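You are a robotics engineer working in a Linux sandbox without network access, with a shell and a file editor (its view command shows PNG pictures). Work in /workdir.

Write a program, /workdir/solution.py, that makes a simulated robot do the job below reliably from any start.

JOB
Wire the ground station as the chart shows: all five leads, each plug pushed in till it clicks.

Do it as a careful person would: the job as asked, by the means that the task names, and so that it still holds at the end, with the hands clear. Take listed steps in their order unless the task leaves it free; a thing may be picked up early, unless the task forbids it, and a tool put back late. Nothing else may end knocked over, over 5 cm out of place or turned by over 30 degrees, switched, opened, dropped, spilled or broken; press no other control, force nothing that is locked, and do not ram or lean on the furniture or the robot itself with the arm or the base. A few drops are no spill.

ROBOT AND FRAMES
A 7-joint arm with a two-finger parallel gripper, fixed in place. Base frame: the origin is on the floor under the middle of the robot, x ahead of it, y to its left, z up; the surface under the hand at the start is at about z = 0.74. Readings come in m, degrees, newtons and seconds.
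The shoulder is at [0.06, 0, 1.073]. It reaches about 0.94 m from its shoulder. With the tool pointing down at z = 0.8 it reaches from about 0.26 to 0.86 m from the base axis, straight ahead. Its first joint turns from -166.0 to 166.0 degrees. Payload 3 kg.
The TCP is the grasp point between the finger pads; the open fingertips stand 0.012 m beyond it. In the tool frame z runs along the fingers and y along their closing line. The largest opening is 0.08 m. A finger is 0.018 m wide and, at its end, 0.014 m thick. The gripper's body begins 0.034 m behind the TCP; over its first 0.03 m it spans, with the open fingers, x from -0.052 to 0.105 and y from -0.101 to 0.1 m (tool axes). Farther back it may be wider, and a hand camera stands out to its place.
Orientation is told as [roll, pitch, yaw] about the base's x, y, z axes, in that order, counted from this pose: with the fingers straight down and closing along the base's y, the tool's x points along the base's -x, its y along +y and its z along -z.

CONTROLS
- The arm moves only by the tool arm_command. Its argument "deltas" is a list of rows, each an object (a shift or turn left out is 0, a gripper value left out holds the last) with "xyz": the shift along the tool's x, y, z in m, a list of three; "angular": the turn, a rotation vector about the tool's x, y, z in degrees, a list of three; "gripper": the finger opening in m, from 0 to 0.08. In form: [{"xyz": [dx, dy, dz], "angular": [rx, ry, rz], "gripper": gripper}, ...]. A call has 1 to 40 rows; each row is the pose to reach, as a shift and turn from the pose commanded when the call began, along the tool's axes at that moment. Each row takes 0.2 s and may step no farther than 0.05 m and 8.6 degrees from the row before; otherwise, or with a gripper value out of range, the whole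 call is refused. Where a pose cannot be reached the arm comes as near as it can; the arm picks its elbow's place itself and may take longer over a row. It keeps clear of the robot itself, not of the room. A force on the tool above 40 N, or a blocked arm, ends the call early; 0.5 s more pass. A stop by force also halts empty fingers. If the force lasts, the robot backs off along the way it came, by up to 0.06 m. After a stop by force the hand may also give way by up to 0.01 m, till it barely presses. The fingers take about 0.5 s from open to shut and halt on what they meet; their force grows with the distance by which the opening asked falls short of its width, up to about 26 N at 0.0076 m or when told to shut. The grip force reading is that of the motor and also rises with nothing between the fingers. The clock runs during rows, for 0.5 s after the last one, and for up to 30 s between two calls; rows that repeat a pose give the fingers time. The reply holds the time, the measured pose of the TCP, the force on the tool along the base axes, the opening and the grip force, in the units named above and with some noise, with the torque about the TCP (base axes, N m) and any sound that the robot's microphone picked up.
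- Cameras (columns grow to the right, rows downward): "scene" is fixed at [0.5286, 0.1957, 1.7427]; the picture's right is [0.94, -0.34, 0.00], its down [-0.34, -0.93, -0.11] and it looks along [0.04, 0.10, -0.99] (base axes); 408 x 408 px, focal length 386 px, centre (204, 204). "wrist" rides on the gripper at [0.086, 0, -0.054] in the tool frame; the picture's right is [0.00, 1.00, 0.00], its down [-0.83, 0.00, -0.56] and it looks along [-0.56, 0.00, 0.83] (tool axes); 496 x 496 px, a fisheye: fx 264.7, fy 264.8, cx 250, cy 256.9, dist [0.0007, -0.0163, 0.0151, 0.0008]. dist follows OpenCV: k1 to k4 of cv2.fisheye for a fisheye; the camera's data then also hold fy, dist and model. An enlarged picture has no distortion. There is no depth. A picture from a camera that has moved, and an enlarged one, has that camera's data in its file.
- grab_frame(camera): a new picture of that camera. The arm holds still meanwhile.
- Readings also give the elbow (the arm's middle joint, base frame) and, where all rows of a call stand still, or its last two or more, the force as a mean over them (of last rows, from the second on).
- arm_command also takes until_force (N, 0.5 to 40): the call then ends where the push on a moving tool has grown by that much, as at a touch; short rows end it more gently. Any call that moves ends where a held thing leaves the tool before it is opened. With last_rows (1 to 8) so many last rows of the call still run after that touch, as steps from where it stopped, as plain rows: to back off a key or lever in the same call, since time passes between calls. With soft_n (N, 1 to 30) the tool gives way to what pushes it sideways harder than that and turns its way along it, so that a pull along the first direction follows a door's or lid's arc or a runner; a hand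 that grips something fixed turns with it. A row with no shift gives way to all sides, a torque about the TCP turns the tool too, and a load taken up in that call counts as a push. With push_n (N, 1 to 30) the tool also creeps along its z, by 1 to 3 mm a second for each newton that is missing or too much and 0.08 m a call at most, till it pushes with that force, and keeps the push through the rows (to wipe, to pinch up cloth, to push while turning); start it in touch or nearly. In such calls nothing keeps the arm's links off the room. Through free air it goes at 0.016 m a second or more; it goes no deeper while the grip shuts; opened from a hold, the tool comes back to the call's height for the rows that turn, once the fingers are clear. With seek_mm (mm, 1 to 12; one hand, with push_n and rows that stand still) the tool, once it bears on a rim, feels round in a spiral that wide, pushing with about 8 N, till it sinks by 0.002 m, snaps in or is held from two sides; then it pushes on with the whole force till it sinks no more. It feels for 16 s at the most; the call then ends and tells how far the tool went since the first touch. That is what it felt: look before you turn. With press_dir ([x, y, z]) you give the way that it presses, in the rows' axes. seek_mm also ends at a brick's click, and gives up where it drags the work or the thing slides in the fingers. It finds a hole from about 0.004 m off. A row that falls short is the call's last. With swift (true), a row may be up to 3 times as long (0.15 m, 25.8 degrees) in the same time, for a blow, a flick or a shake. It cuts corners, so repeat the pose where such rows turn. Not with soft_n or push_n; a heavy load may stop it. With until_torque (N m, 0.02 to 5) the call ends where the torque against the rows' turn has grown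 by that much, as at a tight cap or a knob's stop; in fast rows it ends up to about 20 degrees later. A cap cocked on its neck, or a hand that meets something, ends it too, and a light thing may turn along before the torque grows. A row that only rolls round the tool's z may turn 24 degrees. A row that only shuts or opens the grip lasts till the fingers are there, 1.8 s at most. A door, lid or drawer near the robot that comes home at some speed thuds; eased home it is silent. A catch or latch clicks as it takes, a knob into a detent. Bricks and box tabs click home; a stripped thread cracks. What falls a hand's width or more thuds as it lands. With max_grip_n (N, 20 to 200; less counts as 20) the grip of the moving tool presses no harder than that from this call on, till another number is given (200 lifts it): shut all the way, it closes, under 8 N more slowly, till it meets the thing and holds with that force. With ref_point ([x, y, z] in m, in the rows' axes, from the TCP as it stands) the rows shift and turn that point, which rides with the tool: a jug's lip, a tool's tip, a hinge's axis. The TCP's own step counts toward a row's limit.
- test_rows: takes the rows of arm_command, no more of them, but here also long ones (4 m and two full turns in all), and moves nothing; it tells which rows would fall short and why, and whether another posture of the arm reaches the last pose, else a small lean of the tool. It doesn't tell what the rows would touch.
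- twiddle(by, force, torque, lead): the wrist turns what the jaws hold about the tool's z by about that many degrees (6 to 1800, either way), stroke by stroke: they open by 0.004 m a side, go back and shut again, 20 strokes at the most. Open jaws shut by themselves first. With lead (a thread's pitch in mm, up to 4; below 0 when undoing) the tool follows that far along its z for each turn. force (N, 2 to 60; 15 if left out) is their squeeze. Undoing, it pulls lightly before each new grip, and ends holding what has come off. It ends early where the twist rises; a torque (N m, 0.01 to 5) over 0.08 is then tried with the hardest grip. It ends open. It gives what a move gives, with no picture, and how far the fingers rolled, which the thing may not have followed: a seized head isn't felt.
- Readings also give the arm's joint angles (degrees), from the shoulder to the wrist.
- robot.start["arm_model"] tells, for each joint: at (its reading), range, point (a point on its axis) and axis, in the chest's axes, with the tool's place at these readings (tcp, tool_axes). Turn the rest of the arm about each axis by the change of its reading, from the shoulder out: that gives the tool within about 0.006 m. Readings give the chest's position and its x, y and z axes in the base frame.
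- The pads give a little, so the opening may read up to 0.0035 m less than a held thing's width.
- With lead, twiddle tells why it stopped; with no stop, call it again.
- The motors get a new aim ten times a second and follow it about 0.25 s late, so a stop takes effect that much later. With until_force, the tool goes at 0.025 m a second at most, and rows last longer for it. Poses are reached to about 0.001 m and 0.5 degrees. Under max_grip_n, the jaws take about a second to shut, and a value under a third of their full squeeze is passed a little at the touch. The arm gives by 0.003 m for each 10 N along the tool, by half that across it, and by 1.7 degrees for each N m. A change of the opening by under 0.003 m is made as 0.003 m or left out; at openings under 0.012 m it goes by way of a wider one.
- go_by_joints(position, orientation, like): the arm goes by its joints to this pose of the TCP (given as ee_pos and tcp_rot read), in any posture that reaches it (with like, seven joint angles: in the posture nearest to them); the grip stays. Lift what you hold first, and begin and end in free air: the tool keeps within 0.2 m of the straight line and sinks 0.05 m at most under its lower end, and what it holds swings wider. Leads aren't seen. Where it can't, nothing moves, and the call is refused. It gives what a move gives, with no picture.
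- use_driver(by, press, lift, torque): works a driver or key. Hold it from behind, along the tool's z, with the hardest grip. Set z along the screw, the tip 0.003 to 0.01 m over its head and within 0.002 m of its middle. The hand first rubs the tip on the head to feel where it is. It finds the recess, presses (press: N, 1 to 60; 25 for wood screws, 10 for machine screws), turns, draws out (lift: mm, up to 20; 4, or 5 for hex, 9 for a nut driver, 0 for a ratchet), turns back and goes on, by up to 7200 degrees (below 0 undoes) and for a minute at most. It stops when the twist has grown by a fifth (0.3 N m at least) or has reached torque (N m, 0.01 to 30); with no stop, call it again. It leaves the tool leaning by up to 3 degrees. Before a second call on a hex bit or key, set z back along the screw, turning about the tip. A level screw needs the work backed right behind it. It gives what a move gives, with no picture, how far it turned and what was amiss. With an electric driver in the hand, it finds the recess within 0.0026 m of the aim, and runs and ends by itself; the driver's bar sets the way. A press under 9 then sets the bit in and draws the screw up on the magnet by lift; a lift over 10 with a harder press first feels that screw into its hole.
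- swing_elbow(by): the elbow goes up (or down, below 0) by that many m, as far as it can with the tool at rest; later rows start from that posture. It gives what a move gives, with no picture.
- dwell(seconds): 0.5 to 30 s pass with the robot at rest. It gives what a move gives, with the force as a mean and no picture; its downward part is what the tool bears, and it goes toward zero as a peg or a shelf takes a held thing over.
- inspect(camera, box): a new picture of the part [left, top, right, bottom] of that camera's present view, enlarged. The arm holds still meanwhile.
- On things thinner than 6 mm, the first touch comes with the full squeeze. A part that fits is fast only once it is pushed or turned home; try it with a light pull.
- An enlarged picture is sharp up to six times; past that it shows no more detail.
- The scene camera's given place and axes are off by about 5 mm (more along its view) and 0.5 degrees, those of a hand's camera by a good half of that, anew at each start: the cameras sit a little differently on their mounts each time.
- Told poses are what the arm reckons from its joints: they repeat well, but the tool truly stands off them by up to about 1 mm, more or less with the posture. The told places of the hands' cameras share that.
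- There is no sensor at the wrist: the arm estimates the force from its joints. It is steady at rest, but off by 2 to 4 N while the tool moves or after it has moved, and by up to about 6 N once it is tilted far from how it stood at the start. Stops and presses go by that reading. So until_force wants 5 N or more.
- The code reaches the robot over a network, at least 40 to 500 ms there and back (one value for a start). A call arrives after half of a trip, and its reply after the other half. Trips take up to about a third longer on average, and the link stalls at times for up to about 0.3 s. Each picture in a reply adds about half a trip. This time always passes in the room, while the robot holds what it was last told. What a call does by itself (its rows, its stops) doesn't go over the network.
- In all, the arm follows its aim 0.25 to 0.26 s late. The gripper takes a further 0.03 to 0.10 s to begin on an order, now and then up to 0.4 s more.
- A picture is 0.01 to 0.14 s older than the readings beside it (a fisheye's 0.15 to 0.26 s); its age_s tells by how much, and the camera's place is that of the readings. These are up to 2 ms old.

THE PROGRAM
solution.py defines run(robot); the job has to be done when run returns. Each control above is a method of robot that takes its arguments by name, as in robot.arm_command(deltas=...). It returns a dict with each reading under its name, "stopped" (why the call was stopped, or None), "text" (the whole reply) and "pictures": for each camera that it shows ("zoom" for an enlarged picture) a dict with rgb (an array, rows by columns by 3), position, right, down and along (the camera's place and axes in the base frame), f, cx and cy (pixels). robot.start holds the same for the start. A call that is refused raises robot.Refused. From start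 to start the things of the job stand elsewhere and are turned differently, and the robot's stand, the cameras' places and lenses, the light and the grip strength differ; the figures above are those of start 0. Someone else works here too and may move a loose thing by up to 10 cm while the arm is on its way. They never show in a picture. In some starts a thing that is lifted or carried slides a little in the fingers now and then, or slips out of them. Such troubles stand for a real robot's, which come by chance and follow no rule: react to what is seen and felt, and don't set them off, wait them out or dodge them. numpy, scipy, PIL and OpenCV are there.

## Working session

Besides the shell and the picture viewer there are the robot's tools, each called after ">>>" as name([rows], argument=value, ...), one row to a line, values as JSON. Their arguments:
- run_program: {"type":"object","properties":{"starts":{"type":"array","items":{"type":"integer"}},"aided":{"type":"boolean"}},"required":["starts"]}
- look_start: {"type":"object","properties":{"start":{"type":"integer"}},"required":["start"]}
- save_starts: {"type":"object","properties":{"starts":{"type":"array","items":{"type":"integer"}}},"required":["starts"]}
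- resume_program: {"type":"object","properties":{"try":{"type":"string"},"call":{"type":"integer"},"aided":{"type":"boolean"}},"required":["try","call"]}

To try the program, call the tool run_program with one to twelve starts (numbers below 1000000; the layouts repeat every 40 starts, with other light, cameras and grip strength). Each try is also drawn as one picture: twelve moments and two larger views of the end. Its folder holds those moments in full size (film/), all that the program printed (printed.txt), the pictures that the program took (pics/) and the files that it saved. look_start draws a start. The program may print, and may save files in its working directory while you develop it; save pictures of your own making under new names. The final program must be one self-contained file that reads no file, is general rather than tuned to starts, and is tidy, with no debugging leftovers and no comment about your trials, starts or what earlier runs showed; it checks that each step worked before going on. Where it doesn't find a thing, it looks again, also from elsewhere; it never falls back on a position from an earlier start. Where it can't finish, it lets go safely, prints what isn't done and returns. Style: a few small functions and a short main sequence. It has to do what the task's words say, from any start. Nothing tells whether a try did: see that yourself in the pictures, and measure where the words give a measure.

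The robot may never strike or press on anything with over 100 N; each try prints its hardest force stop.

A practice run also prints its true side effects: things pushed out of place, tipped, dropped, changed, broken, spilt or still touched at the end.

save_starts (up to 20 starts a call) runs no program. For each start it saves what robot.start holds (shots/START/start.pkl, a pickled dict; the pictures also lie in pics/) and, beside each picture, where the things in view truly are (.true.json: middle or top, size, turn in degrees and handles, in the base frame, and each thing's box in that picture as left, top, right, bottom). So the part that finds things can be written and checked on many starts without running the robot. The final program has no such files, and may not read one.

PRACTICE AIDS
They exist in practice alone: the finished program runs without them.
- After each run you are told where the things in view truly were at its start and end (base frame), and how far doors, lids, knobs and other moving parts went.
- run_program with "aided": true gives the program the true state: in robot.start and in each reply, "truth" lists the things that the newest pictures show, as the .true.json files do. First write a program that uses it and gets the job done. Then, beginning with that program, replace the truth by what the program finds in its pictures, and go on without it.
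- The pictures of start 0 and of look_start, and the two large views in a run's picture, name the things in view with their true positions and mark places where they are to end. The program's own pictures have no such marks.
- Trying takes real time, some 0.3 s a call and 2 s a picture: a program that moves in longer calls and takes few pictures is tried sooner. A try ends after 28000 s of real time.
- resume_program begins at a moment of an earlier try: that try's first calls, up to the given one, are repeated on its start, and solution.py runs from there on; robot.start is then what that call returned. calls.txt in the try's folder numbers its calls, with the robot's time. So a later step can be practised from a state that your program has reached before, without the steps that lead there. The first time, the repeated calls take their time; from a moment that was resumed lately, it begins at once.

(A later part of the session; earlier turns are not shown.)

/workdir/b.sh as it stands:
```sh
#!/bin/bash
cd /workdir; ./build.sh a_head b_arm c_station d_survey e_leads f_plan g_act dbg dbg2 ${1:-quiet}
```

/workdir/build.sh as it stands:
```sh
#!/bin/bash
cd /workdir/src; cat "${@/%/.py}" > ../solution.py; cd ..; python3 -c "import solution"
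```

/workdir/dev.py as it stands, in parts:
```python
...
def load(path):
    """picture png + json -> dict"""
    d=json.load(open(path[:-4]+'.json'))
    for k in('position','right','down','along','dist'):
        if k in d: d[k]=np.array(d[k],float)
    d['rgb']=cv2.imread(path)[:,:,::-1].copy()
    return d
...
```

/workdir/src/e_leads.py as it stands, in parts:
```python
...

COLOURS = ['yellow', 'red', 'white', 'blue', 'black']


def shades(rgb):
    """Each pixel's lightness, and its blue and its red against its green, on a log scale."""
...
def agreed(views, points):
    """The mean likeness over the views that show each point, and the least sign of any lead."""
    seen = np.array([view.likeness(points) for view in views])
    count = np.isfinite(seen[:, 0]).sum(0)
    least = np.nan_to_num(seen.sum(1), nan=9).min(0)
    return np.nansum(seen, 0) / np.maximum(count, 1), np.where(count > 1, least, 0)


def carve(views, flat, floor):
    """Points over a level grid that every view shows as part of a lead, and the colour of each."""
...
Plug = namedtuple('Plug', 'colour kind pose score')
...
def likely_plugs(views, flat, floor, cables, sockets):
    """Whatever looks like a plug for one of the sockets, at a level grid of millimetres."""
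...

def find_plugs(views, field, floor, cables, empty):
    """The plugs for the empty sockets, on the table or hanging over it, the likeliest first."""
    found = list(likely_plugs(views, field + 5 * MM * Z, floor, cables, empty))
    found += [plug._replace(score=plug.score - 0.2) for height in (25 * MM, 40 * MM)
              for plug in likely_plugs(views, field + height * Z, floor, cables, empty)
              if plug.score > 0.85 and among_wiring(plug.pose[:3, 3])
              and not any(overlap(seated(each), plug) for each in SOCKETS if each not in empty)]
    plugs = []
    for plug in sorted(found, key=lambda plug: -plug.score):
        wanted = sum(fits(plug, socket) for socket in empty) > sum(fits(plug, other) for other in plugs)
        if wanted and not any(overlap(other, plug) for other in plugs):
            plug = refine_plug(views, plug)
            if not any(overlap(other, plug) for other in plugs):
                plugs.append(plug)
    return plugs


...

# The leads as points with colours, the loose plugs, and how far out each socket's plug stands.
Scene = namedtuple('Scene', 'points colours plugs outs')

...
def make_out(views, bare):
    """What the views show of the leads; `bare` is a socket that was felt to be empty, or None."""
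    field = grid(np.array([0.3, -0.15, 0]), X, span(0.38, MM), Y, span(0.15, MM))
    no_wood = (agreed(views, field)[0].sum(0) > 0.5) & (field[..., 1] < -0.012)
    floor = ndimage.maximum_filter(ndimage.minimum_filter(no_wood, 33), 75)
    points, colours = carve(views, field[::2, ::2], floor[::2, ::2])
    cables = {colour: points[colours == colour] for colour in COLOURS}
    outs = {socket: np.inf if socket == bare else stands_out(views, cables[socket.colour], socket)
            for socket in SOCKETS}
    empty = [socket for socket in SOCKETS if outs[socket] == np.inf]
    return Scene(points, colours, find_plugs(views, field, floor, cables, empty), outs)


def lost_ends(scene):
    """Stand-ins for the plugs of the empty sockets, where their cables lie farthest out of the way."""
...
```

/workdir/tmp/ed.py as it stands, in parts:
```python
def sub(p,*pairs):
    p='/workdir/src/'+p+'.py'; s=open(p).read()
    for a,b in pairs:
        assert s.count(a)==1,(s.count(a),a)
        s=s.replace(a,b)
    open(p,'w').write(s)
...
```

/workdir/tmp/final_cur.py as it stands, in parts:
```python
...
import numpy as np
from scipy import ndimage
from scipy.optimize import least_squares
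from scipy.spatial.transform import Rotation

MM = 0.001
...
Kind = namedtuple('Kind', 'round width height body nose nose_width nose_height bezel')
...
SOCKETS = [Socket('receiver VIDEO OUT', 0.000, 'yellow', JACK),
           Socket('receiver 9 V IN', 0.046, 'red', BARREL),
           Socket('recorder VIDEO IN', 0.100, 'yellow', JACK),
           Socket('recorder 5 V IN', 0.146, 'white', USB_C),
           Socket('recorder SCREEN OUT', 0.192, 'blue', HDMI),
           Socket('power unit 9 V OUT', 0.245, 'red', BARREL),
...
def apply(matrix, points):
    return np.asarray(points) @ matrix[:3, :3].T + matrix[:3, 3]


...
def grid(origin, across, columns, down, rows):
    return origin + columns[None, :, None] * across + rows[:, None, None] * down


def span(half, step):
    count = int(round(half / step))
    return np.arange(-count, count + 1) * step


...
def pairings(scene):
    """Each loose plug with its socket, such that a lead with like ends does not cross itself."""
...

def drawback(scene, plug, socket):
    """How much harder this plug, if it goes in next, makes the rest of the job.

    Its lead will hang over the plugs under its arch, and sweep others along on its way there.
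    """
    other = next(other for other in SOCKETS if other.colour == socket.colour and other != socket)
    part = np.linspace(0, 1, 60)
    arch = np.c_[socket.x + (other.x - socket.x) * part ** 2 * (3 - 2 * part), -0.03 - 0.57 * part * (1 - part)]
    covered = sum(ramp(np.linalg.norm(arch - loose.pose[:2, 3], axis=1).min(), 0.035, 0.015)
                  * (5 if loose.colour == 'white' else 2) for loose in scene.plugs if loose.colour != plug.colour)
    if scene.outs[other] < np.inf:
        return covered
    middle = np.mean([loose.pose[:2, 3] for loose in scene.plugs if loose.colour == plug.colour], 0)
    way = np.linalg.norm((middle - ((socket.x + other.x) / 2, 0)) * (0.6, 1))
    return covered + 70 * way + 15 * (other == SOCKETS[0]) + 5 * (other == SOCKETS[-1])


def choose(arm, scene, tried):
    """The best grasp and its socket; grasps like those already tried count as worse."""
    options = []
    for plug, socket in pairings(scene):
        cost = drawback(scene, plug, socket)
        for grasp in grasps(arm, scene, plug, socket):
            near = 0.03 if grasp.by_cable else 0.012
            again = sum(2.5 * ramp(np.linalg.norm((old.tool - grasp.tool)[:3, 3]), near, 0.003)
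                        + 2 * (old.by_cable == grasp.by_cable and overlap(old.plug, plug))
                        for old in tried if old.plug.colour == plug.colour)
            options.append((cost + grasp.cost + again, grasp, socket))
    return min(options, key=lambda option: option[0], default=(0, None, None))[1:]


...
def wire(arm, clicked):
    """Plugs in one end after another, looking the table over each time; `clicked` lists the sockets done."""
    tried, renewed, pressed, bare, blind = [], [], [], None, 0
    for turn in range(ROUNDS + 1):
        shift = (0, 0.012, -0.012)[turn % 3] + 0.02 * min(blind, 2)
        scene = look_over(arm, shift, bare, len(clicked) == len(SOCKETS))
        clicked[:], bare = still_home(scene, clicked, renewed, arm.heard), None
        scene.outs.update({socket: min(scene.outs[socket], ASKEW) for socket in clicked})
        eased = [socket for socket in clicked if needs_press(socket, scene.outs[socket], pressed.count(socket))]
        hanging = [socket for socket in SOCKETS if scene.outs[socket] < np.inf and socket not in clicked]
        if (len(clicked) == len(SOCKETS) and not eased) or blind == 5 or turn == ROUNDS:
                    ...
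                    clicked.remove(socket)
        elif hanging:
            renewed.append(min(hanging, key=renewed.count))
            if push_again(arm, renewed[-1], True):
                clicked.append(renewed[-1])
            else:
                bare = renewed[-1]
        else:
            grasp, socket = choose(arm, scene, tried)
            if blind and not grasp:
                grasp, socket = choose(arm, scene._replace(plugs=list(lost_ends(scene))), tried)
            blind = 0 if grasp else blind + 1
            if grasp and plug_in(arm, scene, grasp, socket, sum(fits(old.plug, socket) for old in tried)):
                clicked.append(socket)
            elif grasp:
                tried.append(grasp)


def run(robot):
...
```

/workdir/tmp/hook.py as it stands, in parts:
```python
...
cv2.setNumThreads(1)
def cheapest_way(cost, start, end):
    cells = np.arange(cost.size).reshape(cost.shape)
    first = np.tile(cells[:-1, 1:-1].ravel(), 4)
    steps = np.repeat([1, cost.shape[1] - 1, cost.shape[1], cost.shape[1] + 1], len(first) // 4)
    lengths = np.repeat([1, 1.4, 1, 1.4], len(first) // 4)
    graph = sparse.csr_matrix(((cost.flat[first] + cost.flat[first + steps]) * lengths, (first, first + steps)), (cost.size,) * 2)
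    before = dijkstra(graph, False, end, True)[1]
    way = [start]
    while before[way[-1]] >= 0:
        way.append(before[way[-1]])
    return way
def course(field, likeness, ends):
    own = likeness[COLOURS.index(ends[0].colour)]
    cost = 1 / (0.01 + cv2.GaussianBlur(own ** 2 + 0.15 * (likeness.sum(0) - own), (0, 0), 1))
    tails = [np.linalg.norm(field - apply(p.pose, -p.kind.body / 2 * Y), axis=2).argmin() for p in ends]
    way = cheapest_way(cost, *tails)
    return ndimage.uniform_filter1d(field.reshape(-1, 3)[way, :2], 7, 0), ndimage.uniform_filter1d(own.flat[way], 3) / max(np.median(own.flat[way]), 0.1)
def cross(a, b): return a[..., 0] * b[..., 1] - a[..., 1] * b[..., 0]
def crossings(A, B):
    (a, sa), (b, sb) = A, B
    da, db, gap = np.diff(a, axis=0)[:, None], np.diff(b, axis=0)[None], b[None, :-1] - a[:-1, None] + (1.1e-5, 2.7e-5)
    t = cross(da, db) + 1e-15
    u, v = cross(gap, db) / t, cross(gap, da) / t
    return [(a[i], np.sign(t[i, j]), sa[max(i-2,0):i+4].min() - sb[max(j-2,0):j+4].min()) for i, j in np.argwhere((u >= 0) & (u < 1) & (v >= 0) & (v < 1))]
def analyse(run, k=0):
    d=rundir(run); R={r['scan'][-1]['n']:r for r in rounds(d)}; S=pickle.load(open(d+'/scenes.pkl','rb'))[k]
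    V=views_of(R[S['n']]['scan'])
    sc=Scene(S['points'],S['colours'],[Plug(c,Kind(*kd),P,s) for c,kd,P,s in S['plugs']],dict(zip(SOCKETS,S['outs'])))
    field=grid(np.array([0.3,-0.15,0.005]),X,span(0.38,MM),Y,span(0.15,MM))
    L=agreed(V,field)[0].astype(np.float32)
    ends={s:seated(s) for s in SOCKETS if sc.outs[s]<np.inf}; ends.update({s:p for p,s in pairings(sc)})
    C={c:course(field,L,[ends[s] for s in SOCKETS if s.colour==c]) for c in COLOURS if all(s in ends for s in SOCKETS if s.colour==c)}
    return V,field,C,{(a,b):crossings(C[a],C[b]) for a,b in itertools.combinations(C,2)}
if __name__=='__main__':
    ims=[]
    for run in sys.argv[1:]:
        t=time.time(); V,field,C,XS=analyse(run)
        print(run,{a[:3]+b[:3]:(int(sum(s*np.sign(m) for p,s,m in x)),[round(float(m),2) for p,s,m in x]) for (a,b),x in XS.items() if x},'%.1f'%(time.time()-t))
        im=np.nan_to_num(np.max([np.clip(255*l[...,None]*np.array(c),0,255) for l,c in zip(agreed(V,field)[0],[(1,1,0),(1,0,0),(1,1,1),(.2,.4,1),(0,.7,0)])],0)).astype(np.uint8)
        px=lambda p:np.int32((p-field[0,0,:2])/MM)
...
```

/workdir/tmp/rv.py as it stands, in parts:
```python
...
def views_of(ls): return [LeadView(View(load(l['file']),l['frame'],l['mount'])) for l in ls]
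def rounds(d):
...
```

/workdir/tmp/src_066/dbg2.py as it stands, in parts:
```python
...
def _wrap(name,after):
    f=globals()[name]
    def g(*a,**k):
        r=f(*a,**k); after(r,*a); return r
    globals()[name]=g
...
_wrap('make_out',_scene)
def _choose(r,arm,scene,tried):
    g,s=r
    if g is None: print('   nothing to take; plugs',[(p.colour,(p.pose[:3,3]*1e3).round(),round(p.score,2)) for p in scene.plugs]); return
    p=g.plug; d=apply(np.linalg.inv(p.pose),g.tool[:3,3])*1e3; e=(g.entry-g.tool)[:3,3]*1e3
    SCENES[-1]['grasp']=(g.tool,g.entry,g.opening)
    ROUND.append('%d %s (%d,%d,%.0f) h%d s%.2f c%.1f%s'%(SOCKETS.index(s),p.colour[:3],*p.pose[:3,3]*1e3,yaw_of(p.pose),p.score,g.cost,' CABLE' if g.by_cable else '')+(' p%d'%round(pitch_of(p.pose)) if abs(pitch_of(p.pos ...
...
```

```bash
cd /workdir && cp -r src tmp/src_067 && cd tmp && cat > e69.py <<'E'
from ed import *
sub('a_head',("from scipy import ndimage\nfrom scipy.optimize import least_squares\n","from scipy import ndimage, sparse\nfrom scipy.optimize import least_squares\nfrom scipy.sparse.csgraph import dijkstra\n"))
sub('e_leads',
("""COLOURS = ['yellow', 'red', 'white', 'blue', 'black']
""","""COLOURS = ['yellow', 'red', 'white', 'blue', 'black']
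# The table in front of the station, as a grid of millimetres.
FIELD = grid(np.array([0.3, -0.15, 0]), X, span(0.38, MM), Y, span(0.15, MM))
"""),
("def find_plugs(views, field, floor, cables, empty):","def find_plugs(views, floor, cables, empty):"),
("likely_plugs(views, field + 5 * MM * Z,","likely_plugs(views, FIELD + 5 * MM * Z,"),
("likely_plugs(views, field + height * Z,","likely_plugs(views, FIELD + height * Z,"),
("""# The leads as points with colours, the loose plugs, and how far out each socket's plug stands.
Scene = namedtuple('Scene', 'points colours plugs outs')""",
"""# What some views show: the leads as points with colours, the loose plugs, and how far out each socket's plug stands.
Scene = namedtuple('Scene', 'views points colours plugs outs')"""),
("""    field = grid(np.array([0.3, -0.15, 0]), X, span(0.38, MM), Y, span(0.15, MM))
    no_wood = (agreed(views, field)[0].sum(0) > 0.5) & (field[..., 1] < -0.012)
""","""    no_wood = (agreed(views, FIELD)[0].sum(0) > 0.5) & (FIELD[..., 1] < -0.012)
"""),
("carve(views, field[::2, ::2],","carve(views, FIELD[::2, ::2],"),
("Scene(points, colours, find_plugs(views, field, floor, cables, empty), outs)","Scene(views, points, colours, find_plugs(views, floor, cables, empty), outs)"),
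)
s=open('/workdir/src/e_leads.py').read().rstrip('\n')
s+='''


def cheapest_way(cost, start, end):
    """The cells along the cheapest way through a map of costs, all as flat indices."""
    inner, width = np.arange(cost.size).reshape(cost.shape)[:-1, 1:-1].ravel(), cost.shape[1]
    here, there = np.tile(inner, 4), np.concatenate([inner + step for step in (1, width - 1, width, width + 1)])
    tolls = (cost.flat[here] + cost.flat[there]) * np.repeat([1, 1.4, 1, 1.4], len(inner))
    _, onward = dijkstra(sparse.csr_matrix((tolls, (here, there)), (cost.size, cost.size)), False, end, True)
    way = [start]
    while onward[way[-1]] >= 0:
        way.append(onward[way[-1]])
    return way


# Points along a lead, and how plainly its colour shows at each: less so where it passes under another.
Course = namedtuple('Course', 'points shown')


def trace(likeness, ends):
    """The course of a lead on the table, from one of its plugs to the other."""
    own = likeness[COLOURS.index(ends[0].colour)]
    cost = 1 / (0.01 + cv2.GaussianBlur(own ** 2 + 0.15 * (likeness.sum(0) - own), (0, 0), 1))
    tails = [apply(plug.pose, -plug.kind.body / 2 * Y) for plug in ends]
    way = cheapest_way(cost, *(np.linalg.norm(FIELD - tail, axis=2).argmin() for tail in tails))
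    shown = ndimage.uniform_filter1d(own.flat[way], 3) / max(np.median(own.flat[way]), 0.1)
    return Course(ndimage.uniform_filter1d(FIELD.reshape(-1, 3)[way], 7, 0), ndimage.minimum_filter1d(shown, 5))


def winding(one, other):
    """The sum of the crossings of two courses; one counts as 1 if the lower lead runs to the upper one's left."""
    off_the_grid = np.array([0.011, 0.027, 0]) * MM
    step, other_step = np.diff(one.points, axis=0)[:, None], np.diff(other.points, axis=0)[None]
    gap = other.points[None, :-1] - one.points[:-1, None] + off_the_grid
    sense = np.cross(step, other_step)[..., 2] + 1e-15
    parts = np.array([np.cross(gap, each)[..., 2] / sense for each in (step, other_step)])
    on_top = np.sign(one.shown[:-1, None] - other.shown[None, :-1])
    return (np.sign(sense) * on_top)[((parts >= 0) & (parts < 1)).all(0)].sum()
'''
open('/workdir/src/e_leads.py','w').write(s)
sub('f_plan',
('''def drawback(scene, plug, socket):''','''def hooked(scene):
    """The pairs of loose leads that are hooked round each other, in the order in which they come apart."""
    likeness = agreed(scene.views, FIELD + 5 * MM * Z)[0].astype(np.float32)
    ends = {colour: [plug for plug, _ in pairings(scene) if plug.colour == colour] for colour in COLOURS}
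    courses = {colour: trace(likeness, plugs) for colour, plugs in ends.items() if len(plugs) == 2}
    windings = {(left, right): winding(courses[left], courses[right])
                for left, right in itertools.combinations(courses, 2)}
    return {pair if count > 0 else pair[::-1] for pair, count in windings.items() if abs(count) >= 2}


def has_to_wait(scene, hooks, colour):
    """Whether this lead is still all loose, and hooked round one that has to be finished first."""
    loose = [socket.colour for socket in SOCKETS if scene.outs[socket] == np.inf]
    return loose.count(colour) == 2 and any((first, colour) in hooks for first in loose)


def drawback(scene, plug, socket):'''),
("def choose(arm, scene, tried):","def choose(arm, scene, tried, hooks):"),
("        cost = drawback(scene, plug, socket)\n","        cost = drawback(scene, plug, socket) + 30 * has_to_wait(scene, hooks, plug.colour)\n"))
sub('g_act',
("tried, renewed, pressed, bare, blind = [], [], [], None, 0","tried, renewed, pressed, hooks, bare, blind = [], [], [], set(), None, 0"),
("""            grasp, socket = choose(arm, scene, tried)
""","""            hooks = hooks if turn else hooked(scene)
            grasp, socket = choose(arm, scene, tried, hooks)
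"""),
("list(lost_ends(scene))), tried)","list(lost_ends(scene))), tried, hooks)"))
sub('dbg2',("def _choose(r,arm,scene,tried):","_wrap('hooked',lambda r,sc: r and print('hooks',r))\ndef _choose(r,arm,scene,tried,hooks):"))
E
python3 e69.py && cd .. && grep -n "report(" src/[a-g]_*.py | head -20; ./final.sh; cat > tmp/hook2.py <<'E'
from rv import *
import collections,multiprocessing as mp
cv2.setNumThreads(1)
def one(run):
    try:
        L=open(run+'/lines.txt').readline()
        if not L.startswith('r0 n3'): return None
        R={r['scan'][-1]['n']:r for r in rounds(run)}; S=pickle.load(open(run+'/scenes.pkl','rb'))[0]
        V=views_of(R[S['n']]['scan'])
    except Exception as e: return None
    sc=Scene(V,S['points'],S['colours'],[Plug(c,Kind(*kd),P,s) for c,kd,P,s in S['plugs']],dict(zip(SOCKETS,S['outs'])))
    t=time.process_time(); h=hooked(sc)
    return int(run.split('start')[1])%40, run[5:8], h, time.process_time()-t
runs=sorted(f[:-11] for f in glob.glob('runs/*/scenes.pkl') if f[5:8]>='033')
with mp.Pool(2) as p: R=[r for r in p.map(one,runs) if r]
T=collections.defaultdict(list)
for l,r,h,t in R: T[l].append(r[1:]+':'+','.join(a[:3]+'>'+b[:3] for a,b in sorted(h)))
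for l in sorted(T):
    if any('>' in x for x in T[l]): print(l,' '.join(T[l]))
print(len(R),max(r[3] for r in R))
E
time ./py tmp/hook2.py
```

```text
src/g_act.py:55:        report(flat=arm.measured[2, 3] / MM, gap=arm.gap / MM, f=arm.reading['wrist_force'][2])
src/g_act.py:86:    report(sine=move[2, 0], along=move[1, 3] / MM, gap=arm.gap / MM)
src/g_act.py:104:    report(roll=side, gap=arm.gap / MM, z=arm.measured[2, 3] / MM)
src/g_act.py:154:        report(back=far / MM)
src/g_act.py:166:    report(own=own, other=max(shares.values()))
src/g_act.py:176:    report(sag=np.nansum(own.min(1)) * step / MM)
src/g_act.py:183:    report(pushed=(arm.measured - home)[1, 3] / MM)
src/g_act.py:197:        report(depth=(arm.measured - home)[1, 3] / MM)
src/g_act.py:235:        report(lift=1)
1320 solution.py
13 36:red>yel 41:red>yel 42:red>yel 60:red>yel
21 36:red>yel 44:red>yel 64:red>yel
27 33:blu>bla 36:blu>bla 41:blu>bla 42:blu>bla 60:blu>bla 66:blu>bla 67:blu>bla 67:blu>bla 67:blu>bla
28 33:bla>blu 44:bla>blu 60:bla>blu 64:bla>blu 66:bla>blu 66:bla>blu 67:bla>blu 67:bla>blu 67:bla>blu
30 64:bla>blu,whi>red 66:bla>blu,whi>red 66:bla>blu,whi>red 67:bla>blu,whi>red 67:bla>blu,whi>red 67:bla>blu,whi>red
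115 1.6314530229999988
real	1m25.505s
user	2m20.577s
sys	0m6.850s
```

```bash
cd /workdir && cp solution.py tmp/final_068.py && ./b.sh quiet
```

```text
(no output)
```

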